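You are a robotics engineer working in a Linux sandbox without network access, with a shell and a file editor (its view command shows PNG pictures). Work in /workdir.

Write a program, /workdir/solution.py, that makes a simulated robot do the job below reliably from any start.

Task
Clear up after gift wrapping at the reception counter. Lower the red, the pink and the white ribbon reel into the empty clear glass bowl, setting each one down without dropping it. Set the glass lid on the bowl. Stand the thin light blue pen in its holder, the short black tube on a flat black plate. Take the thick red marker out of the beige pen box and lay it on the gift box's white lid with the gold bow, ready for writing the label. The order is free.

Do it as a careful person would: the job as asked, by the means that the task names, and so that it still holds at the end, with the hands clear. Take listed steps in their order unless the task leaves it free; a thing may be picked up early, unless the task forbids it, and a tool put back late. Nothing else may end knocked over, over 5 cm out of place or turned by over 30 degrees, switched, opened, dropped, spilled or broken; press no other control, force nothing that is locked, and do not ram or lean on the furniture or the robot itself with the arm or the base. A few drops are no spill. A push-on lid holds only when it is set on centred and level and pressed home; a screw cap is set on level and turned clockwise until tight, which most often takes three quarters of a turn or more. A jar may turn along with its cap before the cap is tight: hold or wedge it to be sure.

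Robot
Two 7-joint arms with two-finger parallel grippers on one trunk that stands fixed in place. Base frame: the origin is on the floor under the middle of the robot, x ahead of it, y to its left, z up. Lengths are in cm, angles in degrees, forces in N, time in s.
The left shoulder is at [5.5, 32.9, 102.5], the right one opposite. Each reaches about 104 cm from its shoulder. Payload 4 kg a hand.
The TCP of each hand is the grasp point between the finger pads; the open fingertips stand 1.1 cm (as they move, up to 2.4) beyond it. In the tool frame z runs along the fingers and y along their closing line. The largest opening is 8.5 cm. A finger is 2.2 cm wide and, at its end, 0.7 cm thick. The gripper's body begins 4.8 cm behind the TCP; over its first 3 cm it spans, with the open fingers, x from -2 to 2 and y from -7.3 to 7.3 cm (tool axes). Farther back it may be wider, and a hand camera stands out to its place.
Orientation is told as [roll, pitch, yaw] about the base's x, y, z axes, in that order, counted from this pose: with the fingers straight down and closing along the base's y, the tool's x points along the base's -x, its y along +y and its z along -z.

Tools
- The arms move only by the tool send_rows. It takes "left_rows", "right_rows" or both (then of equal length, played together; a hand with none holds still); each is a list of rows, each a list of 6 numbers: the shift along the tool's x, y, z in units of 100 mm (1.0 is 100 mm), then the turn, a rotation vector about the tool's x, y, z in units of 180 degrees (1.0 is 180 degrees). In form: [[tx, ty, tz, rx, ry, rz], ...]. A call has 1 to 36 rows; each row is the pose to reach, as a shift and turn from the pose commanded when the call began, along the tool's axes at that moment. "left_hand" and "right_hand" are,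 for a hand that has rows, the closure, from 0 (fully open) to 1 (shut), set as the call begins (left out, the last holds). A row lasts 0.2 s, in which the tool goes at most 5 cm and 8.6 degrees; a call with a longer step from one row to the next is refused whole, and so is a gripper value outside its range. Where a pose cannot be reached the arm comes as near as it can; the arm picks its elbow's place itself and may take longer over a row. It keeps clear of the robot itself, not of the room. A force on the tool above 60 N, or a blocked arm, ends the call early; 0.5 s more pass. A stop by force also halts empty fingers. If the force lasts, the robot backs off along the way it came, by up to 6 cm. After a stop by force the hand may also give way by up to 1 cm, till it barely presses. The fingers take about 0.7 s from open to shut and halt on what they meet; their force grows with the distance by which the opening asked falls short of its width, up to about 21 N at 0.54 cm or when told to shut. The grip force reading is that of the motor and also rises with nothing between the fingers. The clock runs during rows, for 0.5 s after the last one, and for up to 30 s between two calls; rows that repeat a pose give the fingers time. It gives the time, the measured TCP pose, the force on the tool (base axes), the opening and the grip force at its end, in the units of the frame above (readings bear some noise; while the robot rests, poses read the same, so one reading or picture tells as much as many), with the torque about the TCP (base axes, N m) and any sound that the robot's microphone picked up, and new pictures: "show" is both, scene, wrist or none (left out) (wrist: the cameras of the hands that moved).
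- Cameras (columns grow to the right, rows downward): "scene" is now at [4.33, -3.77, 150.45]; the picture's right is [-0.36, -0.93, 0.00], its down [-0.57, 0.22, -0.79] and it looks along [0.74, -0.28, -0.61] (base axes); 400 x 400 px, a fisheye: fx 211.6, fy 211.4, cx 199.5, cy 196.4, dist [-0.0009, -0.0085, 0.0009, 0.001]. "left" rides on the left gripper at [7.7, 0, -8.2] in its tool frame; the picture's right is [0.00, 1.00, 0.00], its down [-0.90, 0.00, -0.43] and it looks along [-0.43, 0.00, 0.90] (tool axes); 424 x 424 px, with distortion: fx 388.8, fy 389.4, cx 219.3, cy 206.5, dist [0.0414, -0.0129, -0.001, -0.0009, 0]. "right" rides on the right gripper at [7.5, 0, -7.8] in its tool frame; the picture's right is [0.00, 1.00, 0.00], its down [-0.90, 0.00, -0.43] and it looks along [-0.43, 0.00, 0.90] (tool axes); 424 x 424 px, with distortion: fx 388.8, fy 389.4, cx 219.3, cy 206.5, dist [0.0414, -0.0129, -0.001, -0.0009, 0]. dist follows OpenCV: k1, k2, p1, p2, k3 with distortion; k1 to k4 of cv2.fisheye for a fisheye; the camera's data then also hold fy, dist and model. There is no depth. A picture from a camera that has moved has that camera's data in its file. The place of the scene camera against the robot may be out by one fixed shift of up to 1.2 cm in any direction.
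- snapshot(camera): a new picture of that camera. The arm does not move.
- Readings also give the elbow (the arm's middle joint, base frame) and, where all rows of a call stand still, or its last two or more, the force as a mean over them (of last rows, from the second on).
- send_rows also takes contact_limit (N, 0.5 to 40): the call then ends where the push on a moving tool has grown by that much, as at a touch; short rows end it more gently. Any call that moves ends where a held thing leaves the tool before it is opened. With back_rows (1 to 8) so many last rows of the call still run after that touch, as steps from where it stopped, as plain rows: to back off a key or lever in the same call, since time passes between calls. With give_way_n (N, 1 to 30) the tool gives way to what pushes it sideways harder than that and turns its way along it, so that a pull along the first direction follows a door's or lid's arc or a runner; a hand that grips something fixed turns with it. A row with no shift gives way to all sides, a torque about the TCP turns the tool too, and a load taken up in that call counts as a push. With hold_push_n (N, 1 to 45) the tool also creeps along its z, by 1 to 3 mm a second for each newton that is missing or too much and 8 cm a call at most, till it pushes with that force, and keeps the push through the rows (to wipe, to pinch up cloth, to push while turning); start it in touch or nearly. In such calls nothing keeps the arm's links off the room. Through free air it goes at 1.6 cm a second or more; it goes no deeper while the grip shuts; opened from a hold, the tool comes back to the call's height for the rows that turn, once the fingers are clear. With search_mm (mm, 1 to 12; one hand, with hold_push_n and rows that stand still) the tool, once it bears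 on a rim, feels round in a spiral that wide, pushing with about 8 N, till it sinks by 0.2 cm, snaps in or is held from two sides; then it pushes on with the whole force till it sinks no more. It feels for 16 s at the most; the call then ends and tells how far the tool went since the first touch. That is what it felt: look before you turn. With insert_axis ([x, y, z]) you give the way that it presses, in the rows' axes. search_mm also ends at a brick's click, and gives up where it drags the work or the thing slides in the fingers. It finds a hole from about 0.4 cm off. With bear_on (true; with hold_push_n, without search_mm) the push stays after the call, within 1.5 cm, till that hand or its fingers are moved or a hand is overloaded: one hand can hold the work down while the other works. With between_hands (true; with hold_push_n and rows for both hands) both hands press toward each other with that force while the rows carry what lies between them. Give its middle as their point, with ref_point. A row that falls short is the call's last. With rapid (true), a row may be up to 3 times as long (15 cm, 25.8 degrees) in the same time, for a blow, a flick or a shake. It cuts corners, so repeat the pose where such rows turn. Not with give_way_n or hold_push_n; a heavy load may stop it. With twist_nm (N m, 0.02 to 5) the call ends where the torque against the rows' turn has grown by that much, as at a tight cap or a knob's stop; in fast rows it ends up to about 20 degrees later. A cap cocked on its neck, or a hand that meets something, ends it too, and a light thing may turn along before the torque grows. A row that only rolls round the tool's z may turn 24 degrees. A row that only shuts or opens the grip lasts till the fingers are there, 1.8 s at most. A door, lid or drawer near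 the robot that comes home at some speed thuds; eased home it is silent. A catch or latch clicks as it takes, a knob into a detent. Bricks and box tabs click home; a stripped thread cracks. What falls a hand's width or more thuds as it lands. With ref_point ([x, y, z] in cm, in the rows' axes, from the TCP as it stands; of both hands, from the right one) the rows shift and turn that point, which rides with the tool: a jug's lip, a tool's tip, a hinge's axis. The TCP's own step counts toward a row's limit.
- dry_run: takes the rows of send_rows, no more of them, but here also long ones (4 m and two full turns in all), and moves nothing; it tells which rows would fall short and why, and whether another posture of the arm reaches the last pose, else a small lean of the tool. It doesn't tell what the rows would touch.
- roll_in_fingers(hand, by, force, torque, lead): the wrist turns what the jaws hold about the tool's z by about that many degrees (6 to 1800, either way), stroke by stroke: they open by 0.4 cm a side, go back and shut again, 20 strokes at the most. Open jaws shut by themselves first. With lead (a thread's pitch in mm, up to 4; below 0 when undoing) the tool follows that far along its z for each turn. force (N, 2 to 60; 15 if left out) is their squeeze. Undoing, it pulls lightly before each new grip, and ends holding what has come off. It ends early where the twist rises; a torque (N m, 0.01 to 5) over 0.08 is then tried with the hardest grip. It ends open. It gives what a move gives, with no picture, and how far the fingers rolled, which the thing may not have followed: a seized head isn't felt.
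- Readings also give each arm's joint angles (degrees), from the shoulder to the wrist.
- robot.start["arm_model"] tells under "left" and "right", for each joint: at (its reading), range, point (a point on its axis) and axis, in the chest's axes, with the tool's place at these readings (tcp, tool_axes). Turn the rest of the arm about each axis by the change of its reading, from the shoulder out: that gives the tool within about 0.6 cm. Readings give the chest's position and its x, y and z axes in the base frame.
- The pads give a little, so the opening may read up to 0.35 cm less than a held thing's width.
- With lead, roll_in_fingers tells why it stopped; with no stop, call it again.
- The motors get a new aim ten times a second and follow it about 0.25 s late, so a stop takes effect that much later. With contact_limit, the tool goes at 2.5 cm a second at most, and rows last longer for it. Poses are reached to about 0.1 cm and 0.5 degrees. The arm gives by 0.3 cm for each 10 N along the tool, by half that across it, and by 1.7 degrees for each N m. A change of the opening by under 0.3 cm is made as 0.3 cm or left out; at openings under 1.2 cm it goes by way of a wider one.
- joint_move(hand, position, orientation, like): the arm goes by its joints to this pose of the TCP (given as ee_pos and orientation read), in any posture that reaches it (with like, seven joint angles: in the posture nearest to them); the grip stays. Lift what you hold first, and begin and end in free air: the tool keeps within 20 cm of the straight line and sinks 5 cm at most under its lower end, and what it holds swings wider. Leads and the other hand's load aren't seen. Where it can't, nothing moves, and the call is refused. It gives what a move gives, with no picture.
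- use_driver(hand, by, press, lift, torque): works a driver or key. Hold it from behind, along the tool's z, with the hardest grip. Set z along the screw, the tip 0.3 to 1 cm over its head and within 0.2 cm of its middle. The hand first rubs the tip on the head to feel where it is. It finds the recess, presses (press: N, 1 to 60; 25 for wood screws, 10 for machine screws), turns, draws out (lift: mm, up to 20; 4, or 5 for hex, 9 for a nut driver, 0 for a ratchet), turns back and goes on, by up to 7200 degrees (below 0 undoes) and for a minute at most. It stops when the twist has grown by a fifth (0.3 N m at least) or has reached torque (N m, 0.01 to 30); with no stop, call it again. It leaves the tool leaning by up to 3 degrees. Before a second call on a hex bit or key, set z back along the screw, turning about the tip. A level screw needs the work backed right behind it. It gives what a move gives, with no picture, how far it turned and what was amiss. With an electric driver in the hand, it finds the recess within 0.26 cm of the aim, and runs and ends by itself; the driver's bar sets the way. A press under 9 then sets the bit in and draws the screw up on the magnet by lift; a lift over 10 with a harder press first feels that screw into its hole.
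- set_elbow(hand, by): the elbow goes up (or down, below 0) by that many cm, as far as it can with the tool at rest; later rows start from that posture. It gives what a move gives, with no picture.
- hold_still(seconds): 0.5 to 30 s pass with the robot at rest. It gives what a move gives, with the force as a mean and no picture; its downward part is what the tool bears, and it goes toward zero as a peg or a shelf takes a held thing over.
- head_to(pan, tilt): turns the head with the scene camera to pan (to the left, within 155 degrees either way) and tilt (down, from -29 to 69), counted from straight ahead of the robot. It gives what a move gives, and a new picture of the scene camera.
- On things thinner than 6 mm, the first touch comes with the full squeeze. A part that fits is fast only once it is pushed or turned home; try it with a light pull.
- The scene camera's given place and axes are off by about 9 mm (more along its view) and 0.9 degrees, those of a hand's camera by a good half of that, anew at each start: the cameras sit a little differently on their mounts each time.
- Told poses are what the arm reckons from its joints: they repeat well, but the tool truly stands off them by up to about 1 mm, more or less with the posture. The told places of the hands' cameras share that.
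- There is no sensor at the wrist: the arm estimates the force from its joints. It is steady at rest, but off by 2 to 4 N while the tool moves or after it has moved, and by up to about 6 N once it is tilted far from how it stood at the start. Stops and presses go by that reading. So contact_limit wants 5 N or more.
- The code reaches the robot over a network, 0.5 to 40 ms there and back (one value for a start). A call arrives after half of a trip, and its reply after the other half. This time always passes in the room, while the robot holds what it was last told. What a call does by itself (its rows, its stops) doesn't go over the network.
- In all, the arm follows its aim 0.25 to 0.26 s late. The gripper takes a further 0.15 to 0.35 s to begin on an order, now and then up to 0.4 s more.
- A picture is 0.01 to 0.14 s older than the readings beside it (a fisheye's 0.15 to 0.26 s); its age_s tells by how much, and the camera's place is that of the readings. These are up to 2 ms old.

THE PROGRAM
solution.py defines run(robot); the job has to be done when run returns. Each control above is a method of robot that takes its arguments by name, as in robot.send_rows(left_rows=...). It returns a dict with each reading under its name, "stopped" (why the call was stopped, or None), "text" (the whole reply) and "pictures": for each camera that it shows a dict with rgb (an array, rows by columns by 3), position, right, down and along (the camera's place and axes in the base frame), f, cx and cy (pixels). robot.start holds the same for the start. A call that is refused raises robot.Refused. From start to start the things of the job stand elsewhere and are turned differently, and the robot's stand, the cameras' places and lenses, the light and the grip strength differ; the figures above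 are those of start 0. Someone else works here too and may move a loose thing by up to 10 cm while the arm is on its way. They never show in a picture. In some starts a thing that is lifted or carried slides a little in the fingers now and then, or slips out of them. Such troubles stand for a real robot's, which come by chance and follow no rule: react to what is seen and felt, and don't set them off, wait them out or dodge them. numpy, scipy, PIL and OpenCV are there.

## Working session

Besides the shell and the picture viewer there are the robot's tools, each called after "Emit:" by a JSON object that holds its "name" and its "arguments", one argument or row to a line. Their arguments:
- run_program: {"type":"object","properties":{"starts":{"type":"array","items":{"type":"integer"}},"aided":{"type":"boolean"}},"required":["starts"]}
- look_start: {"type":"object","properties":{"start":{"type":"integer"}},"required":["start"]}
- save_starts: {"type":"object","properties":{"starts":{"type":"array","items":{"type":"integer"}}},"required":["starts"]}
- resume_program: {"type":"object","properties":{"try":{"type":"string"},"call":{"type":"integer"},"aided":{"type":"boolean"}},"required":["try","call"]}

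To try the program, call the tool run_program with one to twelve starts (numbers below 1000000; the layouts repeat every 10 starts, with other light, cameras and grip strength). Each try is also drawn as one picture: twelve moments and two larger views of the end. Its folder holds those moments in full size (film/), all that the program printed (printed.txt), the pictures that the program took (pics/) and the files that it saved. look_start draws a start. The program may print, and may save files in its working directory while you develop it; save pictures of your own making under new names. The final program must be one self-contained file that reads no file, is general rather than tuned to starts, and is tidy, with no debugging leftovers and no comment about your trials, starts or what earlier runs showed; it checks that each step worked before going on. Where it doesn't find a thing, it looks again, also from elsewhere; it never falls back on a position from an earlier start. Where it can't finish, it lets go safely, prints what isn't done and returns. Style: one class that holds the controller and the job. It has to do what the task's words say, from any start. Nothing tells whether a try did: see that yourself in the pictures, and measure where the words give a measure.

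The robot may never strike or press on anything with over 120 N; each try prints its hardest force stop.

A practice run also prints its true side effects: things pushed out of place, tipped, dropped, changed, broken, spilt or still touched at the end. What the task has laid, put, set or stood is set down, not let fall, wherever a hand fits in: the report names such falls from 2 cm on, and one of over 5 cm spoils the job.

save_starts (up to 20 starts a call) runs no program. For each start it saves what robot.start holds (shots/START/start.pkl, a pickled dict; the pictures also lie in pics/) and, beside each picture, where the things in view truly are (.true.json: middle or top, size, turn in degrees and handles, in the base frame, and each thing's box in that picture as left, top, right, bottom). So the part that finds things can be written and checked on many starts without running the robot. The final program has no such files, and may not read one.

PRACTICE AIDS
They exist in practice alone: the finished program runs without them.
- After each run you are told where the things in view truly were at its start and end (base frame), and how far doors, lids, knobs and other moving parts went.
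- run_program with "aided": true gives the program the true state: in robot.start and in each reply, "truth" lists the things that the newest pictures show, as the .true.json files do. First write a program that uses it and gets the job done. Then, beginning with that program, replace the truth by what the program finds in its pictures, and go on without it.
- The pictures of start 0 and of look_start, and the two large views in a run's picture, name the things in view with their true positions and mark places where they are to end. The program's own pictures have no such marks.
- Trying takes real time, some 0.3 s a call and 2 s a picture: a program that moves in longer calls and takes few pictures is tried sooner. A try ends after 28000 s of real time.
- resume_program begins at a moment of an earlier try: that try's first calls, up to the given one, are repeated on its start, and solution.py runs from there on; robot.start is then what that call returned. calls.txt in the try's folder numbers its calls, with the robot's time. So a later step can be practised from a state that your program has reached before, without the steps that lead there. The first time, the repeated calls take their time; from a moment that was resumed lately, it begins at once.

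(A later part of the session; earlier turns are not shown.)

```bash
cd /workdir && cat parts/a_head.py parts/b_motion.py
```

```text
"""Clear up after gift wrapping: reels into the glass bowl, lid on, pen into its holder,
marker onto the gift box.

Lengths are in cm and angles in degrees. A pose is a pair (position, rotation matrix) in the
base frame. The hand cameras are calibrated on the things they see, the things are kept as
simple solids, and every grasp and path is checked against these solids and the arms' reach.
"""
from contextlib import contextmanager, suppress
from functools import lru_cache
from itertools import combinations, islice, product
from types import SimpleNamespace as Item

import cv2
import numpy as np
from scipy.linalg import block_diag
from scipy.optimize import least_squares
from scipy.spatial import ConvexHull
from scipy.spatial.distance import cdist
from scipy.spatial.transform import Rotation

UP = np.array([0.0, 0.0, 1.0])
HANDS = ("right", "left")
REELS = ("red reel", "pink reel", "white reel")
FINGERS_DOWN = np.diag([-1.0, 1.0, -1.0])
CAMERA_AHEAD = np.diag([1.0, -1.0, -1.0])
FULL_OPENING = 8.5
USUAL_COUNTER_HEIGHT = 100.0


def unit(v):
    return v / np.linalg.norm(v, axis=-1, keepdims=True)


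def turn(axis, degrees):
    return Rotation.from_rotvec(np.asarray(axis, float) * degrees, degrees=True).as_matrix()


def heading(azimuth):
    return np.array([np.cos(np.radians(azimuth)), np.sin(np.radians(azimuth)), 0.0])


def azimuth_of(v):
    return np.degrees(np.arctan2(v[1], v[0]))


def angle_between(a, b):
    return np.degrees(np.arctan2(np.linalg.norm(np.cross(a, b)), np.dot(a, b)))


def turn_between(a, b):
    return np.degrees(Rotation.from_matrix(a.T @ b).magnitude())


def wrapped(degrees):
    return (degrees + 180.0) % 360.0 - 180.0


def shortest_turn(a, b):
    """The smallest rotation that takes direction a to direction b."""
    axis = np.cross(a, b)
    return turn(unit(axis), angle_between(a, b)) if np.linalg.norm(axis) > 1e-9 else np.eye(3)


def tool_axes(azimuth, tilt, spin=0.0):
    """Fingers tilted from straight down toward azimuth; at spin 0 the camera is on top."""
    return turn(UP, azimuth) @ turn([0, 1, 0], -tilt) @ CAMERA_AHEAD @ turn(UP, spin)


def lying_axes(azimuth):
    """Axes of a round thing that lies with its own z toward azimuth."""
    return turn(UP, azimuth) @ turn([0, 1, 0], 90)


def compose(a, b):
    return a[0] + a[1] @ b[0], a[1] @ b[1]


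def inverse(pose):
    return -pose[1].T @ pose[0], pose[1].T


def shifted(pose, by):
    return pose[0] + by, pose[1]


def backed(tool, by):
    return tool[0] - by * tool[1][:, 2], tool[1]


def circle(radius, z, n=36):
    a = np.linspace(0, 2 * np.pi, n, endpoint=False)
    return np.c_[radius * np.cos(a), radius * np.sin(a), np.full(n, float(z))]


def rectangle(length, width, z, rounding=0.0):
    ring = circle(1.0, 0, 16) @ turn(UP, 11.25).T
    return np.sign(ring) * [length / 2 - rounding, width / 2 - rounding, 0] + rounding * ring + z * UP


# Sizes. A thing's own z is its axis; the pen's points away from its tip.
REEL_RADIUS, REEL_HEIGHT = 1.8, 2.6
PEN_RADIUS, PEN_LENGTH, PEN_BARREL = 0.5, 17.5, 10.8
MARKER_RADIUS, MARKER_LENGTH = 0.9, 16.5
BOWL_RADIUS, BOWL_INSIDE, BOWL_HEIGHT, BOWL_FLOOR = 8.7, 7.9, 7.5, 0.5
LID_RADIUS, LID_CONE, KNOB_HEIGHT, KNOB_RADIUS = 8.7, 7.0, 8.2, 1.6
LID_EDGE, LID_APEX, LID_SEAT = 0.45, 7.3, 7.5
FLUTE_PERIOD, FLUTE_WIDTH, FLUTE_DEPTH, GLASS_INSIDE, GLASS_OUTSIDE = 22.5, 5.5, 0.4, 8.12, 8.62
HOLDER_PLATE = (7.0, 5.0, 0.7)
RING_RADIUS, HOLDER_HEIGHT, HOLDER_DEPTH = 1.0, 4.8, 3.6
GIFT_SIZE, BOW_RADIUS, BOW_HEIGHT = (17.8, 12.8, 5.3), 5.4, 2.7
PEN_BOX_SIZE = (15.0, 10.0, 13.5)
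FOLDER_SIZE = (24.0, 31.0, 11.0)
TIMER_RADIUS = 4.3

# Where along its axis a rod may be held, what each thing ends on, and from how high it is let down.
GRIP_PLACES = {"pen": (2.5, 5.5), "marker": (0.0, 6.95)}
SUPPORTS = {**dict.fromkeys(REELS, "bowl"), "marker": "gift box", "pen": "holder", "lid": "bowl"}
HOVER = {**dict.fromkeys(REELS, REEL_HEIGHT + 0.6), "marker": 2.0, "pen": HOLDER_DEPTH + 1.2, "lid": 3.5}

# For each opaque thing: its colour, the height of its origin above the counter when at rest,
# and points whose convex hull is its outline in a picture.
REEL_POINTS = np.r_[circle(REEL_RADIUS, REEL_HEIGHT / 2), circle(REEL_RADIUS, -REEL_HEIGHT / 2)]
MARKER_POINTS = np.r_[circle(MARKER_RADIUS, MARKER_LENGTH / 2), circle(MARKER_RADIUS, -MARKER_LENGTH / 2)]
LOOKS = {
    "red reel": Item(colour="red", rest=REEL_HEIGHT / 2, points=REEL_POINTS),
    "pink reel": Item(colour="pink", rest=REEL_HEIGHT / 2, points=REEL_POINTS),
    "white reel": Item(colour="white", rest=REEL_HEIGHT / 2, points=REEL_POINTS),
    "pen": Item(colour="cyan", rest=PEN_RADIUS, points=np.r_[
        circle(PEN_RADIUS, PEN_LENGTH / 2), circle(PEN_RADIUS, PEN_LENGTH / 2 - PEN_BARREL)]),
    "marker": Item(colour="red", rest=MARKER_LENGTH / 2 + 0.3, points=MARKER_POINTS),
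    "blue marker": Item(colour="blue", rest=MARKER_LENGTH / 2 + 0.75, points=MARKER_POINTS),
    "timer": Item(colour="red", rest=4.1, points=np.vstack([
        circle(TIMER_RADIUS * np.cos(a), TIMER_RADIUS * np.sin(a), 48) for a in np.linspace(-1.2, 1.5, 28)])),
    "holder": Item(colour="bright", rest=HOLDER_HEIGHT, points=circle(RING_RADIUS, -0.1, 20)),
    "gift box": Item(colour="pale", rest=GIFT_SIZE[2], points=np.r_[
        rectangle(*GIFT_SIZE[:2], 0, 0.2), rectangle(*GIFT_SIZE[:2], -1.9, 0.2)]),
    "pen box": Item(colour="bright", rest=PEN_BOX_SIZE[2], points=np.r_[
        rectangle(*PEN_BOX_SIZE[:2], 0, 1.0), rectangle(*PEN_BOX_SIZE[:2], -PEN_BOX_SIZE[2], 1.0)]),
}
# The mix of red, green and blue in which each colour stands out from its ground.
CONTRAST = {"red": (1.0, -0.8, -0.2), "pink": (0.7, -0.7, 0.6), "white": (0.1, 0.3, 0.6), "pale": (0.1, 0.3, 0.6),
            "cyan": (-0.6, 0.6, 0.6), "blue": (-0.5, -0.5, 1.0), "bright": (0.3, 0.4, 0.3)}


def colour_masks(rgb):
    """Where a picture shows each colour. Its dim parts are taken as grey, and thin highlights are filled."""
    def filled(mask):
        return cv2.morphologyEx(np.uint8(mask), cv2.MORPH_CLOSE, np.ones((5, 5), np.uint8)) > 0

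    raw = cv2.GaussianBlur(rgb, (0, 0), 0.8) + 1
    dim = raw[(raw.min(axis=2) > 20) & (raw.max(axis=2) < 100)]
    r, g, b = np.moveaxis(raw / (np.median(dim / dim[:, 1:2], axis=0) if len(dim) else 1), 2, 0)
    low, high = np.min([r, g, b], axis=0), np.max([r, g, b], axis=0)
    rosy = raw @ np.float32([0.5, -1, 0.5]) > 0.04 * high + 1
    pale = (low > 110) & (high - low < 0.19 * high)
    grain = cv2.blur(np.abs(cv2.Laplacian(cv2.GaussianBlur(g, (0, 0), 3), -1)), (9, 9))
    return {"red": filled((r > 75) & (r > 2.0 * g) & (r > 1.8 * b) & (b - g < 0.2 * (r - g))),
            "pink": rosy & (r > 75) & (b - g > 0.2 * (r - g)) & (((r > 1.25 * g) & (r > b)) | (raw[..., 0] > 245)),
            "pale": pale,
            "white": pale & ~rosy,
            "cyan": filled((g > 80) & (r < 0.8 * g) & (r < 0.8 * b) & (g > 0.72 * b) & (b > 0.85 * g)),
            "blue": filled((b > 45) & (b > 1.6 * g) & (b > 2.0 * r)),
            "plain": (high < 110) & (grain < 0.09),
            "dark": (high < 90) | ((high < 150) & (r - b < 0.14 * r)),
            "shiny": high > 60 + cv2.medianBlur(np.uint8(np.minimum(high, 255)), 31) * 0.9,
            "bright": high > 70}


# Edges of the open finger pads in tool axes: both ends, and the way toward the darker side.
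PAD_EDGES = (((1.1, 4.42, -2.0), (1.1, 4.42, 0.4), (0, -1, 0)),
             ((-1.0, 4.25, -1.6), (-1.0, 4.25, 0.5), (1, 0, 0)),
             ((-0.6, 4.25, 1.05), (0.7, 4.25, 1.05), (0, 0, -1)),
             ((1.1, 4.52, -2.65), (1.1, 4.82, -2.65), (0, 0, -1)))


def sample(image, pixels):
    """Bilinear values of an image at an array of pixel positions."""
    pixels = np.asarray(pixels, np.float32)
    grid = pixels.reshape(-1, pixels.shape[-2], 2) if pixels.ndim > 2 else pixels[None]
    values = cv2.remap(image, grid, None, cv2.INTER_LINEAR)
    return values.reshape(pixels.shape[:-1] + image.shape[2:])


def lens(camera_points, optics):
    """Pixels of points given in a camera's axes; optics is fx, fy, cx, cy, k1, k2, p1, p2."""
    fx, fy, cx, cy, k1, k2, p1, p2 = np.moveaxis(optics, -1, 0)
    depth = np.maximum(camera_points[..., 2], 0.5)
    x, y = np.clip(camera_points[..., 0] / depth, -1.2, 1.2), np.clip(camera_points[..., 1] / depth, -1.2, 1.2)
    r2 = x * x + y * y
    k = 1 + k1 * r2 + k2 * r2 * r2
    return np.stack([fx * (x * k + 2 * p1 * x * y + p2 * (r2 + 2 * x * x)) + cx,
                     fy * (y * k + p1 * (r2 + 2 * y * y) + 2 * p2 * x * y) + cy], -1)


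def box_distance(points, half):
    """Signed distance to a box (or rectangle) with these half sides about the origin."""
    excess = np.abs(points) - half
    return np.linalg.norm(np.maximum(excess, 0), axis=-1) + np.minimum(excess.max(axis=-1), 0)


def within(places, near):
    """Whether places lie in the level area near, given as (middle, half sides)."""
    return np.all(np.abs(places[..., :2] - np.asarray(near[0])[:2]) <= near[1], axis=-1)


def square_grid(half, cell):
    """Offsets (x, y) of the cells of a map; x grows with the row and y with the column."""
    axes = [cell * np.arange(-n, n + 1) for n in np.ceil(np.broadcast_to(half, 2) / cell)]
    return np.stack(np.meshgrid(*axes, indexing="ij"), axis=-1)


def edge_field(image):
    """Size of an image's slope, and its direction as a doubled angle, which has no sign."""
    slope = np.gradient(image, axis=0) + 1j * np.gradient(image, axis=1)
    size = np.abs(slope)
    return size, (slope / np.maximum(size, 1e-9)) ** 2


def outline_template(distance, blur):
    """Weights that pick the edges along the zero line of a signed distance out of an edge map."""
    weight = np.exp(-0.5 * (distance / blur) ** 2)
    return weight / weight.sum() * edge_field(distance)[1]


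def correlate(field, template):
    score = cv2.filter2D(np.float32(field.real), -1, np.float32(template.real), borderType=cv2.BORDER_CONSTANT)
    return score + correlate(field.imag, template.imag) if np.iscomplexobj(template) else score


def seen_share(plan, field, template):
    """How well a template matches a map of a plan view, on that part of it which is in view."""
    return correlate(field, template) / (correlate(plan.cover, np.abs(template)) + 0.15)


def peak(score, places):
    """Place and value of a map's highest point, between the cells."""
    i, j = np.add(np.unravel_index(np.argmax(score[1:-1, 1:-1]), np.subtract(score.shape, 2)), 1)
    before, after = score[[i - 1, i], [j, j - 1]], score[[i + 1, i], [j, j + 1]]
    part = np.clip(0.5 * (before - after) / np.minimum(before + after - 2 * score[i, j], -1e-9), -1, 1)
    return places[i, j] + part * (places[1, 1] - places[0, 0]), score[i, j]


def fingertip(opening):
    """How far the fingertips stand beyond the TCP; they advance as they close."""
    return np.sqrt(5.65 ** 2 - (opening / 2 - 0.5) ** 2) - 3.15


# The robot: arm lengths, and boxes round the hand's body in tool axes.
SHOULDERS = {"right": np.array([6.0, -33.0, 102.5]), "left": np.array([6.0, 33.0, 102.5])}
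UPPER_ARM, FOREARM, WRIST_TO_TCP, LINK_RADIUS = 42.1, 31.4, 31.0, 5.3
HAND_BOXES = (((-2, -3.8, -7.8), (2, 3.8, -4.8)), ((-3, -4, -12), (3, 4, -7.8)), ((-5.5, -2, -12), (-3, 2, -8.3)),
              ((6.3, -2.1, -11.8), (10.3, 2.1, -8)), ((4, -4.6, -16.3), (8.5, 4.6, -13.7)))
CAMERA_PLACE, CAMERA_LOOK = np.array([7.6, 0, -8.0]), np.array([-0.43, 0, 0.903])
HOME = {"right": (np.array([42.0, -42.0, 132.0]), tool_axes(-10, 35)),
        "left": (np.array([42.0, 42.0, 132.0]), tool_axes(10, 35))}
HOME_JOINTS = [0, -13, 0, 76, 0, 82, 0]
TRAVEL_GAP, GUARD, TOUCH, GOES, ROUNDS = 1.5, 14.0, 6.0, 6, 3
STANDOFF, OPEN_TO_TAKE, OPEN_TO_LEAVE = 8.0, 2.2, 1.0

# Views of the whole counter: place looked at, distance, and the tool's azimuth, tilt and spin.
SURVEY = {
    "right": (((70, -40, 107), 47, 0, 46, 0), ((70, -32, 107), 46, 42, 54, 0), ((65, -14, 102), 45, 15, 42, 0),
              ((63, -20, 102), 41, 5, 24, 75), ((70, -33, 107), 46, -30, 55, 0), ((62, -20, 102), 41, 20, 24, -75)),
    "left": (((76, 35, 106), 52, 10, 48, 0), ((73, 23, 103), 46, 0, 44, 0), ((66, 2, 102), 43, -55, 52, 0),
             ((67, 2, 102), 45, -20, 42, 0), ((61, -2, 102), 41, -20, 27, -75), ((68, 7, 102), 42, 20, 50, 0),
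             ((61, -2, 102), 41, -35, 28, 75)),
}
OPAQUE = ("timer", *REELS, "gift box", "marker", "blue marker", "pen box", "holder", "pen")
GLASS = ("bowl", "lid")
LANDMARKS = {"marker": 5.0, "pen": 1.0, "bowl": 5.0, "lid": 3.0}
SURVEY_SHIFTS = ((0, 0, 0), (4, -9, 3), (2, 9, 3))
WHOLE_COUNTER = ((68, -5), (30, 62))


def slab(size, low, high):
    return (-size[0] / 2, -size[1] / 2, low), (size[0] / 2, size[1] / 2, high)


def drum(radius, low, high):
    return (-radius, low), (radius, high)


# Each thing as boxes in its own axes: in x, y and z, or in radius and z for round parts.
# Tall things stand at the pen box's back wall; the folder overhangs a stack of magazines and books.
SOLIDS = {
    **dict.fromkeys(REELS, [drum(REEL_RADIUS, -REEL_HEIGHT / 2, REEL_HEIGHT / 2)]),
    **dict.fromkeys(("marker", "blue marker"), [drum(MARKER_RADIUS, -MARKER_LENGTH / 2, MARKER_LENGTH / 2)]),
    "pen": [drum(PEN_RADIUS, -PEN_LENGTH / 2, PEN_LENGTH / 2)],
    "timer": [drum(TIMER_RADIUS, -4.1, 2.2), drum(3.7, 2.2, 3.5), drum(2.5, 3.5, TIMER_RADIUS)],
    "holder": [drum(RING_RADIUS, -HOLDER_HEIGHT, 0), slab(HOLDER_PLATE, -HOLDER_HEIGHT, HOLDER_PLATE[2] - HOLDER_HEIGHT)],
    "gift box": [slab(GIFT_SIZE, -GIFT_SIZE[2], 0), drum(BOW_RADIUS, 0, BOW_HEIGHT)],
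    "pen box": [((-7.5, -5, -13.5), (7.5, -4.3, 0)), ((-7.5, -5, -13.5), (-6.8, 5, 0)),
                ((6.8, -5, -13.5), (7.5, 5, 0)), ((-7.5, 3.2, -13.5), (7.5, 5.5, 14))],
    "bowl": [((BOWL_INSIDE, 0), (BOWL_RADIUS, BOWL_HEIGHT))],
    "lid": [drum(LID_RADIUS * (1 - k / 6), LID_CONE * k / 6, LID_CONE * (k + 1) / 6) for k in range(6)]
    + [drum(KNOB_RADIUS, LID_CONE, 10)],
    "folder": [slab(FOLDER_SIZE, -1.6, 0), ((-13.5, -14.6, -3.1), (12, 20, -1.6)), ((-16, -10.5, -11), (12, 22, -3.1))],
}


def solid_distance(name, points):
    """Signed distances to a thing, of points given in its own axes."""
    radial = np.stack([np.hypot(points[:, 0], points[:, 1]), points[:, 2]], axis=1)
    return np.min([box_distance((radial if len(low) == 2 else points) - np.add(low, high) / 2, np.subtract(high, low) / 2)
                   for low, high in SOLIDS[name]], axis=0)


@lru_cache(maxsize=None)
def solid_points(name):
    """Points on the sides of a round thing."""
    return np.vstack([circle(high[0], z, int(4 + 4 * high[0])) for low, high in SOLIDS[name]
                      for z in np.linspace(low[1], high[1], int(2 + (high[1] - low[1]) / 1.2))])


def box_points(low, high, step):
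    lines = [np.linspace(a, b, int(np.ceil((b - a) / step)) + 1) for a, b in zip(low, high)]
    grid = np.stack(np.meshgrid(*lines), axis=-1).reshape(-1, 3)
    return grid[np.any(np.isclose(grid, low) | np.isclose(grid, high), axis=1)]


@lru_cache(maxsize=None)
def hand_points(opening):
< truncated lines 323-421 >
...(width)) * axes[:, 2], axes), width=width)

    found = []
    for tilt, spin in product(range(0, 140, 5), (0, 180)):
        axes, sine, cosine = tool_axes(0, tilt, spin), np.sin(np.radians(tilt)), np.cos(np.radians(tilt))
        if lying and tilt >= 40 and tilt % 10 == 0:
            depth = min(1.0, (0.8 * radius_of(name) - 1.1 * abs(cosine)) / sine)
            found += [grasp(axes, along, depth) for along in GRIP_PLACES.get(name, (0.0,))]
        elif lying:
            continue
        elif name in REELS and tilt <= 60:
            found.append(grasp(axes, tilt / 70, (tilt / 70 + REEL_HEIGHT / 2 - 0.35 - 1.1 * sine) / cosine))
        elif name == "lid" and tilt <= 60:
            found.append(grasp(axes, KNOB_HEIGHT, 1.3, 2 * KNOB_RADIUS))
        elif name in GRIP_PLACES and 30 <= tilt <= 90:
            found += [grasp(axes, along, 1.0) for along in GRIP_PLACES[name]]
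    if lying and name in REELS:
        found += [grasp(np.c_[np.cross(side * UP, heading(roll)), side * UP, heading(roll)], 0.0, 0.7, REEL_HEIGHT)
                  for roll, side in product(range(-50, 51, 10), (1, -1))]
    return found


def other(hand):
    return HANDS[1 - HANDS.index(hand)]


class GiftWrapTidier:
    """Controls the robot and does the job. A step that does not work raises RuntimeError."""

    def __init__(self, robot):
        self.robot = robot
        self.mishaps = (RuntimeError, ValueError, LookupError, robot.Refused)
        self.reply = robot.start
        self.mount = {hand: np.zeros(6) for hand in HANDS}
        self.calibrated = False
        self.counter = USUAL_COUNTER_HEIGHT
        self.counter_edges = None
        self.things = {}
        self.unsure = set()
        self.held = None
        self.supposed = {}
        self.quality = {}

    # ---------------------------------------------------------------- moving

    def pose(self, hand):
        axes = Rotation.from_euler("xyz", self.reply[f"{hand}_orientation"], degrees=True).as_matrix()
        return np.array(self.reply[f"{hand}_ee_pos"], float), axes @ FINGERS_DOWN

    def opening(self, hand):
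        return float(np.clip(self.reply[f"{hand}_opening"], 0, FULL_OPENING))

    def load(self, hand):
        return self.held if self.held and self.held.hand == hand else None

    def note(self, reply):
        """Take in a reply; notice where the held thing now is, or that it has gone."""
        self.reply = {**self.reply, "stopped": None, **reply}
        held = self.held
        if held:
            self.things[held.name] = compose(self.pose(held.hand), inverse(held.pose))
            if self.opening(held.hand) < held.width * 0.4 or "left the" in (self.reply["stopped"] or ""):
                self.held = None
                del self.things[held.name]
                raise RuntimeError(f"the {held.name} slipped out of the fingers")

    def follow(self, hand, places, axes, **options):
        """Move through the poses. Tells whether something stopped the hand."""
        done = 0
        while done < len(places):
            place, frame = self.pose(hand)
            turns = Rotation.from_matrix(frame.T @ axes[done:done + 36]).as_rotvec() / np.pi
            rows = np.c_[(places[done:done + 36] - place) @ frame / 10, turns]
            rows = rows[np.cumsum(np.linalg.norm(turns, axis=1) > 0.9) == 0]
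            self.note(self.robot.send_rows(**{f"{hand}_rows": rows.tolist()}, **options))
            done += len(rows)
            if self.reply["stopped"]:
                return True
            place, frame = self.pose(hand)
            if np.linalg.norm(place - places[done - 1]) > 1.0 or turn_between(frame, axes[done - 1]) > 4.0:
                raise RuntimeError(f"the {hand} arm fell short of its way")
        return False

    def glide(self, hand, goal, guard=None):
        """Go straight to a pose; with a guard (N), slowly and only as long as nothing is touched."""
        start = self.pose(hand)
        length, angle = extent(hand, start, goal)
        pace = 0.55 if self.load(hand) else 1.0
        count = int(max(length / (0.5 if guard else 2.8 * pace), angle / (5.0 * pace))) + 2
        parts = np.arange(1, count + 1) / count
        parts = parts if guard else parts * parts * (3 - 2 * parts)
        if self.follow(hand, *between(hand, start, goal, parts), **({"contact_limit": guard} if guard else {})):
            raise RuntimeError(f"the {hand} hand met something on its way")

    def touch_down(self, hand, goal):
        """Lower the hand until it bears on something; an early touch counts only if it repeats.
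        Gives the height of the touch above goal, or None if nothing was felt."""
        for _ in range(3):
            above = self.pose(hand)[0][2] - goal[0][2]
            heights = np.r_[np.arange(above - 0.4, 0.9, -0.4), np.arange(min(above - 0.1, 0.8), -2.0, -0.125)]
            places, axes = goal[0] + np.outer(heights, UP), np.tile(goal[1], (len(heights), 1, 1))
            if not self.follow(hand, places, axes, contact_limit=TOUCH):
                return None
            touch = self.pose(hand)[0][2] - goal[0][2]
            if touch < 0.2 or above - touch < 0.2:
                break
        return touch

    def set_fingers(self, hand, opening):
        """Drive the fingers to an opening; 0 grips."""
        closure = float(np.clip(1 - opening / FULL_OPENING, 0, 1))
        self.note(self.robot.send_rows(**{f"{hand}_rows": [[0.0] * 6] * 3, f"{hand}_hand": closure}))

    def travel(self, hand, goal):
        for waypoint in self.route(hand, self.pose(hand), goal):
            self.glide(hand, waypoint)
            self.raise_elbow(hand)

    def raise_elbow(self, hand):
        """Bring the elbow back up if it has strayed from where the plans expect it."""
        stray = posture(hand, *stacked([self.pose(hand)])).elbow[0] - self.reply[f"{hand}_elbow"]
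        if np.linalg.norm(stray) > 7.0:
            self.note(self.robot.set_elbow(hand=hand, by=max(stray[2], 1.0)))

    def unwind(self, hand):
        """Bring an arm that is in free air into its home posture, with the camera on top."""
        orientation = Rotation.from_matrix(HOME[hand][1] @ FINGERS_DOWN).as_euler("xyz", degrees=True)
        self.note(self.robot.joint_move(hand=hand, position=HOME[hand][0].tolist(),
                                        orientation=orientation.tolist(), like=HOME_JOINTS))

    def park(self, hand):
        if np.linalg.norm(self.pose(hand)[0] - HOME[hand][0]) > 1.0:
            self.travel(hand, HOME[hand])
        if np.abs(np.subtract(self.reply[f"{hand}_joint angles"], HOME_JOINTS)).max() > 45:
            self.unwind(hand)

    def withdraw(self, hand):
        """Get an empty hand out of wherever it has stopped, and park it."""
        if self.opening(hand) > 0.3 and self.reply[f"{hand}_gripper_force"] > 8:
            self.set_fingers(hand, self.opening(hand) + OPEN_TO_LEAVE)
        for way_out in (lambda pose: pose, lambda pose: backed(pose, 5.0), lambda pose: shifted(pose, 8 * UP)):
            with suppress(*self.mishaps):
                self.glide(hand, way_out(self.pose(hand)), GUARD)
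                return self.park(hand)
        with suppress(*self.mishaps):
            self.glide(hand, shifted(self.pose(hand), max(HOME[hand][0][2] - self.pose(hand)[0][2], 0) * UP), GUARD)
        if self.pose(hand)[0][2] > self.counter + 24:
            self.unwind(hand)

    # ---------------------------------------------------------------- room and reach

    def distances(self, points, ignore=()):
        """Distance of each point to the nearest thing, as far as it is under 8 cm."""
        flat = points.reshape(-1, 3)
        nearest = np.full(len(flat), 8.0)
        for name, (place, axes) in self.things.items():
            bound = 8 + max(np.linalg.norm(np.abs(box).max(axis=0)) for box in SOLIDS[name])
            close = np.flatnonzero(np.abs(flat[:, 1] - place[1]) < bound) if name not in ignore else []
            close = close[np.sum((flat[close] - place) ** 2, axis=1) < bound ** 2] if len(close) else close
            if len(close):
                nearest[close] = np.minimum(nearest[close], solid_distance(name, (flat[close] - place) @ axes))
        return nearest.reshape(points.shape[:-1])

    @contextmanager
    def supposing(self, poses):
        """Reckon for a while as if hands stood at these poses."""
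        before, self.supposed = self.supposed, {**self.supposed, **poses}
        try:
            yield
        finally:
            self.supposed = before

    def arm_balls(self, hand):
        """Middles and radii of balls that cover an arm."""
        place, axes = self.supposed.get(hand) or self.pose(hand)
        own = np.array([[0, -3.5, -1], [0, 3.5, -1], [0, -4, -6], [0, 4, -6], [7.5, 0, -10], [5.5, -2, -15], [5.5, 2, -15],
                        [-2, 0, -11], [0, 0, -16], [0, 0, -21], [0, 0, -26]])
        elbow = posture(hand, place[None], axes[None]).elbow[0] if hand in self.supposed else self.reply[f"{hand}_elbow"]
        links = np.r_[np.linspace(place - WRIST_TO_TCP * axes[:, 2], elbow, 7), np.linspace(elbow, SHOULDERS[hand], 8)]
        return np.r_[place + own @ axes.T, links], np.r_[[4.2] * 7, [5.0] * 4, [6.0] * 15]

    def gaps(self, hand, places, axes, opening, load=None, ignore=(), low=False):
        """For many tool poses, the room to spare at each point of the arm and its load.
        With low, the finger pads may come down to the counter."""
        own, room = hand_points(round(opening, 1))
        if load:
            place, frame = inverse(load.pose)
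            carried = place + solid_points(load.name) @ frame.T
            own, room, ignore = np.r_[own, carried], np.r_[room, np.full(len(carried), 0.2)], (*ignore, load.name)
        arm = posture(hand, places, axes)
        forearm = np.linspace(arm.wrist, arm.elbow, 7, axis=1)[:, 1:]
        points = np.concatenate([places[:, None] + own @ axes.transpose(0, 2, 1), forearm], axis=1)
        room = np.r_[room, np.full(6, LINK_RADIUS)]
        spare = np.minimum(self.distances(points, ignore), points[..., 2] - self.counter + 1.2 * low * (room < 0.25))
        middles, radii = self.arm_balls(other(hand))
        near = cdist(np.r_[places, arm.wrist], middles).min(axis=1).reshape(2, -1).min(axis=0) < 40
        if near.any():
            apart = (cdist(points[near].reshape(-1, 3), middles) - radii).min(axis=1) - 3.0
            spare[near] = np.minimum(spare[near], apart.reshape(near.sum(), -1))
        return spare - room

    def ease(self, hand, places, axes, opening, enough=1.0, **options):
        """How well the arm reaches and fits at many tool poses: below 0 it does not, about 1 is well."""
        reach = posture(hand, places, axes).reach
        fit = np.full(len(places), -1.0)
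        for part in np.array_split(np.flatnonzero(reach >= 0), 1 + len(places) // 1000):
            if len(part):
                fit[part] = self.gaps(hand, places[part], axes[part], opening, **options).min(axis=1) / enough
        return np.minimum(reach, fit) * (1 + 0.1 * (reach + np.minimum(fit, 2))).clip(min=1)

    @staticmethod
    def ways_out(pose):
        """Poses behind and above a pose."""
        flat = unit(pose[1][:, 2] * [1, 1, 0] + 0.02 * unit(pose[0] * [1, 1, 0]))
        moves = sorted(product((2.5, 5, 8, 10, 13, 17, 22), (0, 2, 4.5, 8, 14), (0, 10, 22)),
                       key=lambda move: np.hypot(*move[:2]) + 0.15 * move[2])
        return [backed(pose, 5), backed(pose, 9)] + [
            (pose[0] + rise * UP - back * flat, turn(np.cross(flat, UP), lean) @ pose[1]) for rise, back, lean in moves]

    def passage(self, hand, start, goal, opening, load, ignore=()):
        """A test for the legs of a way from start to goal. The room it asks for narrows toward the ends."""
        first = stacked([start])
        owed = np.minimum(self.gaps(hand, *first, opening, load, ignore)[0], 0) - 0.05
        least_reach = min(0.0, posture(hand, *first).reach[0] - 0.15)

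        def passable(a, b):
            length, angle = extent(hand, a, b)
            places, axes = between(hand, a, b, np.linspace(0, 1, int(max(length / 0.9, angle / 3.5)) + 2))
            if posture(hand, places, axes).reach.min() < least_reach:
                return False
            needed = np.clip(0.1 * (cdist(places, [start[0], goal[0]]).min(axis=1, keepdims=True) - 4), 0, TRAVEL_GAP)
            leaving = np.linalg.norm(places - start[0], axis=1, keepdims=True) < 12
            return all(np.all(self.gaps(hand, places[k::4], axes[k::4], opening, load, ignore) >= (needed + owed * leaving)[k::4])
                       for k in (2, 0, 1, 3) if k < len(places))
        return passable

    def route(self, hand, start, goal, opening=None, load=None):
        """Waypoints of a short, free way from start to goal."""
        opening, load = self.opening(hand) if opening is None else opening, load or self.load(hand)
        passable = self.passage(hand, start, goal, opening, load)
        if passable(start, goal):
            return [goal]
        exits, entries = ([end] + self.roomy(hand, self.ways_out(end), opening, load) for end in (start, goal))
        leaves = lru_cache(None)(lambda i: i == 0 or passable(start, exits[i]))
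        arrives = lru_cache(None)(lambda k: k == 0 or passable(entries[k], goal))

        def cost(pair):
            way = np.array([start[0], exits[pair[0]][0], entries[pair[1]][0], goal[0]])
            return np.linalg.norm(np.diff(way, axis=0), axis=1).sum() + 0.3 * way[1:3, 2].sum()

        pairs = sorted(product(range(len(exits)), range(len(entries))), key=cost)
        pairs = pairs[:40] + pairs[40:400:4] + pairs[400::23]
        for i, k in islice((pair for pair in pairs if leaves(pair[0]) and arrives(pair[1])), 150):
            if passable(exits[i], entries[k]):
                return [exits[i]] * (i > 0) + [entries[k]] * (k > 0) + [goal]
        middle = (start[0] + goal[0]) / 2
        for height, distance in ((124, 52), (132, 44)):
            bearing = azimuth_of(middle - SHOULDERS[hand])
            via = SHOULDERS[hand] * [1, 1, 0] + distance * heading(bearing) + height * UP, tool_axes(bearing, 35)
            i = next((i for i in range(len(exits)) if leaves(i) and passable(exits[i], via)), None)
            k = next((k for k in range(len(entries)) if arrives(k) and passable(via, entries[k])), None)
            if i is not None and k is not None:
                return [exits[i]] * (i > 0) + [via] + [entries[k]] * (k > 0) + [goal]
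        raise RuntimeError(f"there is no free way for the {hand} hand")

    def has_route(self, *way, **options):
        try:
            return bool(self.route(*way, **options))
        except RuntimeError:
            return False

    def roomy(self, hand, poses, opening, load):
        """Those of the poses that the arm reaches with room to spare."""
        return [pose for pose, ease in zip(poses, self.ease(hand, *stacked(poses), opening, load=load)) if ease > 0.1]
```

```bash
cd /workdir && sed -n 318,425p parts/a_head.py
```

```text
    return grid[np.any(np.isclose(grid, low) | np.isclose(grid, high), axis=1)]


@lru_cache(maxsize=None)
def hand_points(opening):
    """Points on hand and wrist in tool axes, and the room that each of them needs."""
    tip, half = fingertip(opening), opening / 2
    knuckle = -6.4 - 1.7 * (fingertip(0) - tip)
    links = [(half + 1.6, tip - 4.0), (half + 3.1, tip - 5.2), (6.9, knuckle), (6.0, knuckle - 1.2), (4.0, -9.5)]
    finger = [(box_points((-1.1, half, tip - 1.6), (1.1, half + 0.8, tip), 0.85), 0.15),
              (box_points((-1.1, half, tip - 3.8), (1.1, half + 1.4, tip - 2.6), 1.45), 0.2),
              (box_points((-1.9, half, tip - 6.2), (1.9, half + 1.4, tip - 4.6), 1.9), 0.3),
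              (np.vstack([np.linspace((x, *a), (x, *b), 3, endpoint=False)
                          for x in (-1.4, 1.4) for a, b in zip(links, links[1:])]), 0.35)]
    parts = finger + [(points * [1, -1, 1], room) for points, room in finger]
    parts += [(box_points(low, high, 2.0), 0.6) for low, high in HAND_BOXES]
    parts.append((np.outer(np.linspace(-15, -WRIST_TO_TCP, 6), UP), LINK_RADIUS))
    return np.vstack([p for p, _ in parts]), np.concatenate([np.full(len(p), room) for p, room in parts])


def gate_of(tool):
    """The pose from which a load is brought in, along the fingers, to be set down at this one."""
    return shifted(backed(tool, STANDOFF), UP)


def stacked(poses):
    return np.array([p[0] for p in poses]), np.array([p[1] for p in poses])


def view_pose(target, distance, azimuth, tilt, spin):
    """The tool pose at which its camera looks at target."""
    axes = tool_axes(azimuth, tilt, spin)
    return np.asarray(target) - axes @ (distance * CAMERA_LOOK + CAMERA_PLACE), axes


def posture(hand, places, axes):
    """The arm with its elbow up, for many tool poses: its elbow and wrist, its last joint's
    angle, and how well it reaches (below 0 it does not; 1 is easily)."""
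    def signed(a, b, about):
        return np.degrees(np.arctan2(np.sum(np.cross(a, b) * about, axis=1), np.sum(a * b, axis=1)))

    wrist = places - WRIST_TO_TCP * axes[:, :, 2]
    span = np.linalg.norm(wrist - SHOULDERS[hand], axis=1, keepdims=True)
    out = (wrist - SHOULDERS[hand]) / span
    along = (span ** 2 + UPPER_ARM ** 2 - FOREARM ** 2) / (2 * span)
    upper = along * out + np.sqrt(np.maximum(UPPER_ARM ** 2 - along ** 2, 1.0)) * unit(UP - out[:, 2:] * out)
    forearm = unit(span * out - upper)
    hinge = unit(np.cross(forearm, axes[:, :, 2]) + 1e-9)
    roll, bend = signed(unit(np.cross(upper, forearm)), hinge, forearm), signed(forearm, axes[:, :, 2], hinge)
    spin = signed(hinge, -axes[:, :, 1], axes[:, :, 2])
    reach = np.min([(72.2 - span[:, 0]) / 3, (span[:, 0] - 32) / 5, (115 - np.abs(roll)) / 40, (bend - 18) / 15,
                    (112 - bend) / 10, (166 - np.abs(spin)) / 15], axis=0)
    return Item(elbow=SHOULDERS[hand] + upper, wrist=wrist, spin=spin, reach=np.minimum(reach, 1))


def between(hand, start, goal, parts):
    """Poses on the straight way from start to goal, at these parts of it. The tool spins the way
    round that keeps the arm's last joint within its range."""
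    swing = shortest_turn(start[1][:, 2], goal[1][:, 2])

    def swung(t):
        turns = Rotation.from_rotvec(np.outer(t, Rotation.from_matrix(swing).as_rotvec())).as_matrix()
        return start[0] + np.outer(t, goal[0] - start[0]), turns @ start[1]

    twist = azimuth_of((swing @ start[1]).T @ goal[1][:, 0])
    last_spin = np.unwrap(posture(hand, *swung(np.linspace(0, 1, 12))).spin, period=360)[-1] + twist
    twist += wrapped(last_spin) - last_spin
    places, axes = swung(parts)
    return places, axes @ turn(np.outer(parts, UP), twist)


def extent(hand, start, goal):
    """Length and whole turn of the straight way from start to goal."""
    axes = between(hand, start, goal, np.linspace(0, 1, 7))[1]
    turns = Rotation.from_matrix(axes[:-1].transpose(0, 2, 1) @ axes[1:]).magnitude()
    return np.linalg.norm(goal[0] - start[0]), np.degrees(turns.sum())


def radius_of(name):
    return SOLIDS[name][0][1][0]


def is_lying(pose):
    return abs(pose[1][2, 2]) < 0.2


def differs(pose, other_pose, tolerance):
    """Whether a round thing has shifted, or its axis has turned, between two poses."""
    return np.linalg.norm(pose[0] - other_pose[0]) > tolerance or abs(pose[1][:, 2] @ other_pose[1][:, 2]) < 0.995


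def variants(name, pose, step=15):
    """The poses of a round thing that are the same as this one. Lying, its own x points down."""
    if not is_lying(pose):
        return [(pose[0], pose[1] @ turn(UP, yaw)) for yaw in range(0, 360, step)]
    axis = pose[1][:, 2]
    down = unit(axis[2] * axis - UP)
    return [(pose[0], np.c_[down, np.cross(end * axis, down), end * axis]) for end in (1, -1)[:1 + (name != "pen")]]


def grasps(name, lying):
    """The ways to hold a thing: tool poses in its own axes, and the width between the fingers."""
    def grasp(axes, along, depth, width=2 * radius_of(name)):
        return Item(pose=(along * UP + (depth - fingertip(width)) * axes[:, 2], axes), width=width)

    found = []
    for tilt, spin in product(range(0, 140, 5), (0, 180)):
        axes, sine, cosine = tool_axes(0, tilt, spin), np.sin(np.radians(tilt)), np.cos(np.radians(tilt))
```

```bash
cd /workdir && cat parts/f_job.py parts/z_run.py
```

```text
    # ---------------------------------------------------------------- looking

    def look(self, hand):
        self.note(self.robot.snapshot(camera=hand))
        return self.make_view(hand, self.reply["pictures"][hand], self.pose(hand), self.opening(hand))

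    def update(self, views, name, near=WHOLE_COUNTER):
        """Take over a thing's pose if the views show it; what rests on it moves along. Tells whether they do."""
        pose = self.find(views, name, near)
        if pose is None:
            return False
        for rider in self.riders(name):
            if np.linalg.norm(pose[0] - self.things[name][0]) > 1.0:
                self.things[rider] = shifted(self.things[rider], pose[0] - self.things[name][0])
        self.things[name] = pose
        self.unsure.discard(name)
        return True

    def survey_views(self, shift=(0, 0, 0)):
        views = []
        for hand in HANDS:
            self.park(other(hand))
            self.set_fingers(hand, FULL_OPENING)
            for target, *angles in SURVEY[hand]:
                pose = view_pose(np.add(target, shift), *angles)
                if self.ease(hand, *stacked([pose]), FULL_OPENING)[0] > 0:
                    self.travel(hand, pose)
                    views.append(self.look(hand))
            self.park(hand)
        return views

    def survey(self):
        """Look over the whole counter, calibrate the cameras and find everything on it."""
        views = []
        for shift in SURVEY_SHIFTS:
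            views += self.survey_views(shift)
            if not self.calibrate_roughly(views):
                continue
            for name in OPAQUE:
                self.update(views, name)
            self.calibrate(views)
            for name in (*GLASS, "folder"):
                self.update(views, name)
            self.find_counter(views)
            if all(name in self.things for name in SOLIDS):
                return
        if self.counter_edges is None:
            raise RuntimeError("the things on the counter were not found")

    def search(self, name):
        """Look over the whole counter for a thing that is not where it was, and at all the others."""
        self.unsure.add(name)
        views = []
        for shift in SURVEY_SHIFTS:
            views += self.survey_views(shift)
            for each in GLASS + OPAQUE:
                self.update(views, each)
            if name not in self.unsure:
                return
        raise LookupError(f"the {name} is nowhere to be seen")

    def viewpoints(self, hand, points, name, distance, slant):
        """Two poses from which a hand's camera sees points at a thing from different sides,
        slanting about this far from the vertical."""
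        target = np.mean(points, axis=0)
        poses = [view_pose(target, distance + more, *angles) for more, *angles in
                 product((-5, 0, 6), range(-120, 121, 15), range(15, 76, 15), (0, -70, 70))]
        places, axes = stacked(poses)
        eyes = places + axes @ CAMERA_PLACE
        sights = unit(target - eyes)
        ease = self.ease(hand, places, axes, FULL_OPENING, 3.0)
        usable = np.flatnonzero((ease > 0.3) & (places[:, 2] > self.counter + 13))
        cost = (np.abs(np.linalg.norm(target - eyes, axis=1) - distance) - 15 * np.minimum(ease, 1)
                + 0.4 * np.abs(np.degrees(np.arccos(-sights[:, 2])) - slant))
        middles, radii = self.arm_balls(other(hand))

        def clear(k):
            return all(self.in_sight(eyes[k], point, name, 1.5)
                       and np.all(cdist(np.linspace(point, eyes[k], 20)[4:], middles) > radii) for point in points)

        found, last = [], self.supposed.get(hand) or self.pose(hand)
        for _ in range(2):
            way = 0.2 * np.linalg.norm(places - last[0], axis=1) + 0.05 * np.array([turn_between(a, last[1]) for a in axes])
            for k in islice(filter(clear, sorted(usable, key=(cost + way).item)), 5):
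                if self.has_route(hand, last, poses[k], FULL_OPENING):
                    last = poses[k]
                    found.append(last)
                    apart = np.degrees(np.arccos(np.clip(sights @ sights[k], -1, 1)))
                    cost, usable = cost + np.maximum(slant + 5 - apart, 0), usable[apart[usable] > 12]
                    break
        return found

    def observe(self, hand, points, name, distance=36, slant=30):
        """Pictures of points at a thing from different sides, taken with a free hand."""
        self.set_fingers(hand, FULL_OPENING)
        views = []
        for pose in self.viewpoints(hand, points, name, distance, slant):
            self.travel(hand, pose)
            views.append(self.look(hand))
        return views

    def inspect(self, hand, name, *others):
        """Look again at a thing, and at others beside it, round where it was. Tells whether it is seen."""
        place, axes = self.things[name]
        views = self.observe(hand, [place + LANDMARKS.get(name, 0.0) * axes[:, 2]], name)
        self.unsure.update((name, *others))
        for each in (name, *others) if views else ():
            self.update(views, each, (place, 13))
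        return name not in self.unsure

    def find_again(self, hand, name):
        """Find a thing close to where it was, or else anywhere. Tells whether it has moved."""
        before = self.things[name]
        if not self.inspect(hand, name):
            self.search(name)
        return differs(before, self.things[name], 0.6)

    def is_there(self, views, name, tolerance):
        """Whether the views show a thing where it was. All but glass, which they show less well, is brought up to date."""
        pose = self.find(views, name, (self.things[name][0], 2.0))
        if pose is None or differs(self.things[name], pose, tolerance):
            return False
        if name not in GLASS:
            self.things[name] = pose
        return True

    def riders(self, name):
        """The things that have been put in or on this one."""
        return [rider for rider in SUPPORTS if SUPPORTS[rider] == name and self.is_done(rider)]

    # ---------------------------------------------------------------- handling things

    def approach(self, pick):
        self.park(other(pick.hand))
        self.set_fingers(pick.hand, pick.width + OPEN_TO_TAKE)
        self.travel(pick.hand, backed(compose(pick.start, pick.pose), STANDOFF))

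    def pick_up(self, pick):
        """Take a thing as planned, after a close look. Tells whether it was still there."""
        name, hand = pick.name, pick.hand
        self.approach(pick)
        if not self.is_there([self.look(hand)], name, 0.6 if name in GLASS else 1.2):
            if self.find_again(hand, name):
                return False
            self.approach(pick)
        start = min(variants(name, self.things[name], 5), key=lambda pose: turn_between(pose[1], pick.start[1]))
        tool, rise = compose(start, pick.pose), self.lift_height(name)
        self.glide(hand, backed(tool, STANDOFF / 2), GUARD)
        if name in GRIP_PLACES and self.lies_flat(name, start):
            self.glide(hand, shifted(tool, 1.2 * UP), GUARD)
            touch = self.touch_down(hand, tool)
            if touch is None or touch > 0.4:
                raise RuntimeError(f"the counter was not felt beside the {name}")
            self.glide(hand, shifted(self.pose(hand), 0.15 * UP))
        else:
            self.glide(hand, tool, GUARD)
        self.set_fingers(hand, 0)
        if abs(self.opening(hand) - pick.width) > 0.2 + 0.2 * pick.width:
            self.set_fingers(hand, max(pick.width + OPEN_TO_TAKE, self.opening(hand) + OPEN_TO_LEAVE))
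            self.glide(hand, backed(self.pose(hand), STANDOFF), GUARD)
            self.find_again(hand, name)
            return False
        self.held = pick
        self.glide(hand, shifted(self.pose(hand), rise * UP))
        return True

    def carry(self, option):
        """Bring the held thing over its goal, checking on the way that the goal is still there."""
        name, hand = self.held.name, self.held.hand
        witnesses = (SUPPORTS[name], *REELS) if name == "lid" else (SUPPORTS[name],)
        for _ in range(4):
            tool = compose(option.goal, self.held.pose)
            if name == "pen":
                self.travel(hand, shifted(tool, HOVER[name] * UP))
                return option
            self.travel(hand, gate_of(tool))
            views = [self.look(hand)] if option.final else []
            if views and not any(self.is_there(views, each, 0.7) for each in witnesses if each == SUPPORTS[name] or self.is_done(each)):
                if self.support_has_moved():
                    option = self.new_option()
                    continue
            self.glide(hand, shifted(tool, HOVER[name] * UP), GUARD)
            return option
        raise RuntimeError(f"the {SUPPORTS[name]} does not stay in its place")

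    def support_has_moved(self):
        """Look with the free hand at what the held thing is to go on."""
        support, helper = SUPPORTS[self.held.name], other(self.held.hand)
        before = self.things[support]
        self.inspect(helper, support, *self.riders(support))
        self.park(helper)
        return support in self.unsure or differs(before, self.things[support], 0.6)

    def new_option(self):
        """A goal for the held thing, or else a bare place."""
        goals = [] if SUPPORTS[self.held.name] in self.unsure else self.goals(self.held.name)
        return self.deliverable(self.options([self.held], goals, True)) or self.spare_option()

    def spare_option(self):
        """A bare place on the counter for the held thing."""
        poses = [(pose, 1.0) for group in self.spare_places(self.held.name) for pose in group]
        option = self.deliverable(self.options([self.held], poses, False))
        if not option:
            raise RuntimeError(f"there is no place to put the {self.held.name}")
        return option

    def pen_sight(self):
        """What to look at, from how far and how steeply, to see the pen over its holder."""
        return self.things["holder"][0] + np.outer([0.1, 8], UP), "pen", 30, 50

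    def sight_pen(self):
        """With the free hand's camera, find how the pen lies between the fingers. Gives the views."""
        held = self.held
        views = self.observe(other(held.hand), *self.pen_sight())
        pen = self.find(views, "pen", (self.things["pen"][0], 4.0))
        if pen is None:
            raise RuntimeError("the pen is not seen in the fingers")
        tool = self.pose(held.hand)
        flat = tool[1] @ np.diag([1, 0, 1]) @ tool[1].T
        axes = self.things["pen"][1]
        pen = tool[0] + flat @ (pen[0] - tool[0]), shortest_turn(axes[:, 2], flat @ pen[1][:, 2]) @ axes
        self.things["pen"] = self.fit(views, "pen", pen, block_diag(flat, 4 * (np.eye(3) - flat)), (5, 2))[0]
        held.pose = compose(inverse(self.things["pen"]), tool)
        return views

    def pen_miss(self):
        """How far the pen's line passes from the middle of the holder's mouth."""
        place, axes = self.things["pen"]
        return np.linalg.norm(np.cross(self.things["holder"][0] - place, axes[:, 2]))

    def aim_pen(self):
        """Bring the held pen upright over the holder. Gives the pose in which it is to end."""
        for _ in range(4):
            if not self.is_there(self.sight_pen(), "holder", 1.5):
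                raise RuntimeError("the holder is not under the pen")
            axes, miss = self.things["pen"][1], self.pen_miss()
            goal = self.things["holder"][0] + (PEN_LENGTH / 2 - HOLDER_DEPTH) * UP, shortest_turn(axes[:, 2], UP) @ axes
            self.glide(self.held.hand, shifted(compose(goal, self.held.pose), HOVER["pen"] * UP), GUARD)
            if miss < 0.6 and angle_between(axes[:, 2], UP) < 4.0:
                return goal
        raise RuntimeError("the pen does not stay over the holder")

    def start_pen(self):
        """Feel with the pen's tip round the aim until it enters the holder. Gives the pose to end in."""
        hand, aim = self.held.hand, self.aim_pen()
        for offset in np.r_[np.zeros((1, 3)), circle(0.33, 0, 6), circle(0.65, 0, 10)]:
            at_mouth = shifted(compose(aim, self.held.pose), offset + HOLDER_DEPTH * UP)
            self.glide(hand, shifted(at_mouth, 0.8 * UP), GUARD)
            touch = self.touch_down(hand, at_mouth)
            if touch is None or touch < -1.0:
                return shifted(aim, offset)
            self.glide(hand, shifted(self.pose(hand), 1.0 * UP))
        raise RuntimeError("the pen's tip does not find the holder's mouth")

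    def put_down(self, option):
        """Carry the held thing to its goal, lower it until it bears, let go and look at it."""
        name, hand = self.held.name, self.held.hand
        option = self.carry(option)
        into_holder = option.final and name == "pen"
        goal = self.start_pen() if into_holder else option.goal
        touch = self.touch_down(hand, compose(goal, self.held.pose))
        if touch is None or touch > 1.2 or (into_holder and self.sight_pen() and self.pen_miss() > 1.0):
            self.glide(hand, shifted(self.pose(hand), (HOVER[name] - (touch or -2.0)) * UP))
            raise RuntimeError(f"the {name} did not come to rest as it should")
        self.let_go()
        self.things[name] = goal
        self.park(other(hand))
        if name not in REELS or not self.is_there([self.look(hand)], name, 1.2):
            self.find_again(hand, name)

    def let_go(self):
        held, self.held = self.held, None
        self.set_fingers(held.hand, held.width + OPEN_TO_LEAVE)
        self.glide(held.hand, backed(self.pose(held.hand), STANDOFF), GUARD)

    def get_rid(self):
        """Set the held thing down on a bare place, or else on whatever is below it."""
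        name, hand = self.held.name, self.held.hand
        self.unsure.add(name)
        with suppress(*self.mishaps):
            self.withdraw(other(hand))
            self.put_down(self.spare_option())
        for _ in range(20):
            if self.held and self.touch_down(hand, shifted(self.pose(hand), -2.5 * UP)) is not None:
                self.let_go()

    # ---------------------------------------------------------------- the job

    def recover(self, name):
        """After a mishap, try once more with what is held; else set it down, draw back and look afresh."""
        if self.held and not self.held.troubled:
            self.held.troubled = True
            return
        with suppress(*self.mishaps):
            if self.held:
                self.get_rid()
        for hand in HANDS:
            with suppress(*self.mishaps):
                self.withdraw(hand)
        self.unsure.add(name)

    def bring(self, name):
        """Bring a thing to where it belongs, in as many goes as it takes."""
        for _ in range(GOES):
            try:
                if self.held:
                    self.support_has_moved()
                    self.put_down(self.new_option())
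                for needed in (name, SUPPORTS[name]):
                    if needed not in self.things or needed in self.unsure:
                        self.search(needed)
                if self.is_done(name):
                    return
                with self.supposing(HOME):
                    option = self.plan(name)
                if self.pick_up(option.pick):
                    self.put_down(option)
            except self.mishaps as mishap:
                print(f"{name}: {mishap}")
                self.recover(name)
                if isinstance(mishap, LookupError):
                    break
        if self.held:
            self.held.troubled = True
            self.recover(name)

    def review(self, name, *others):
        """Look once more at things that were dealt with, in case they have moved since."""
        if name in self.things and name not in self.unsure:
            hand = HANDS[int(self.things[name][0][1] > -5)]
            try:
                self.park(other(hand))
                self.inspect(hand, name, *others)
            except self.mishaps:
                self.recover(name)

    def not_done(self):
        return [name for name in SUPPORTS if self.unsure & {name, SUPPORTS[name]} or not self.is_done(name)]

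    def work(self, last_round):
        """One round through the job. The lid waits for the reels, unless nothing more can be done for them."""
        for name in (*REELS, "marker", "pen"):
            self.bring(name)
        if not self.is_done("lid"):
            self.review("bowl", *self.riders("bowl"))
        if last_round or not set(REELS) & set(self.not_done()):
            self.bring("lid")
        self.review("pen")
        self.review("marker", "gift box")

    def tidy(self):
        try:
            for hand in HANDS:
                self.unwind(hand)
            self.survey()
            for remaining in reversed(range(ROUNDS)):
                self.work(last_round=remaining == 0)
                if not self.not_done():
                    break
        except self.mishaps as mishap:
            print(f"Stopped: {mishap}")
        for hand in HANDS:
            with suppress(*self.mishaps):
                self.withdraw(hand)
        print("Not done: " + ", ".join(self.not_done()) if self.not_done() else "All done.")


def run(robot):
    GiftWrapTidier(robot).tidy()
```

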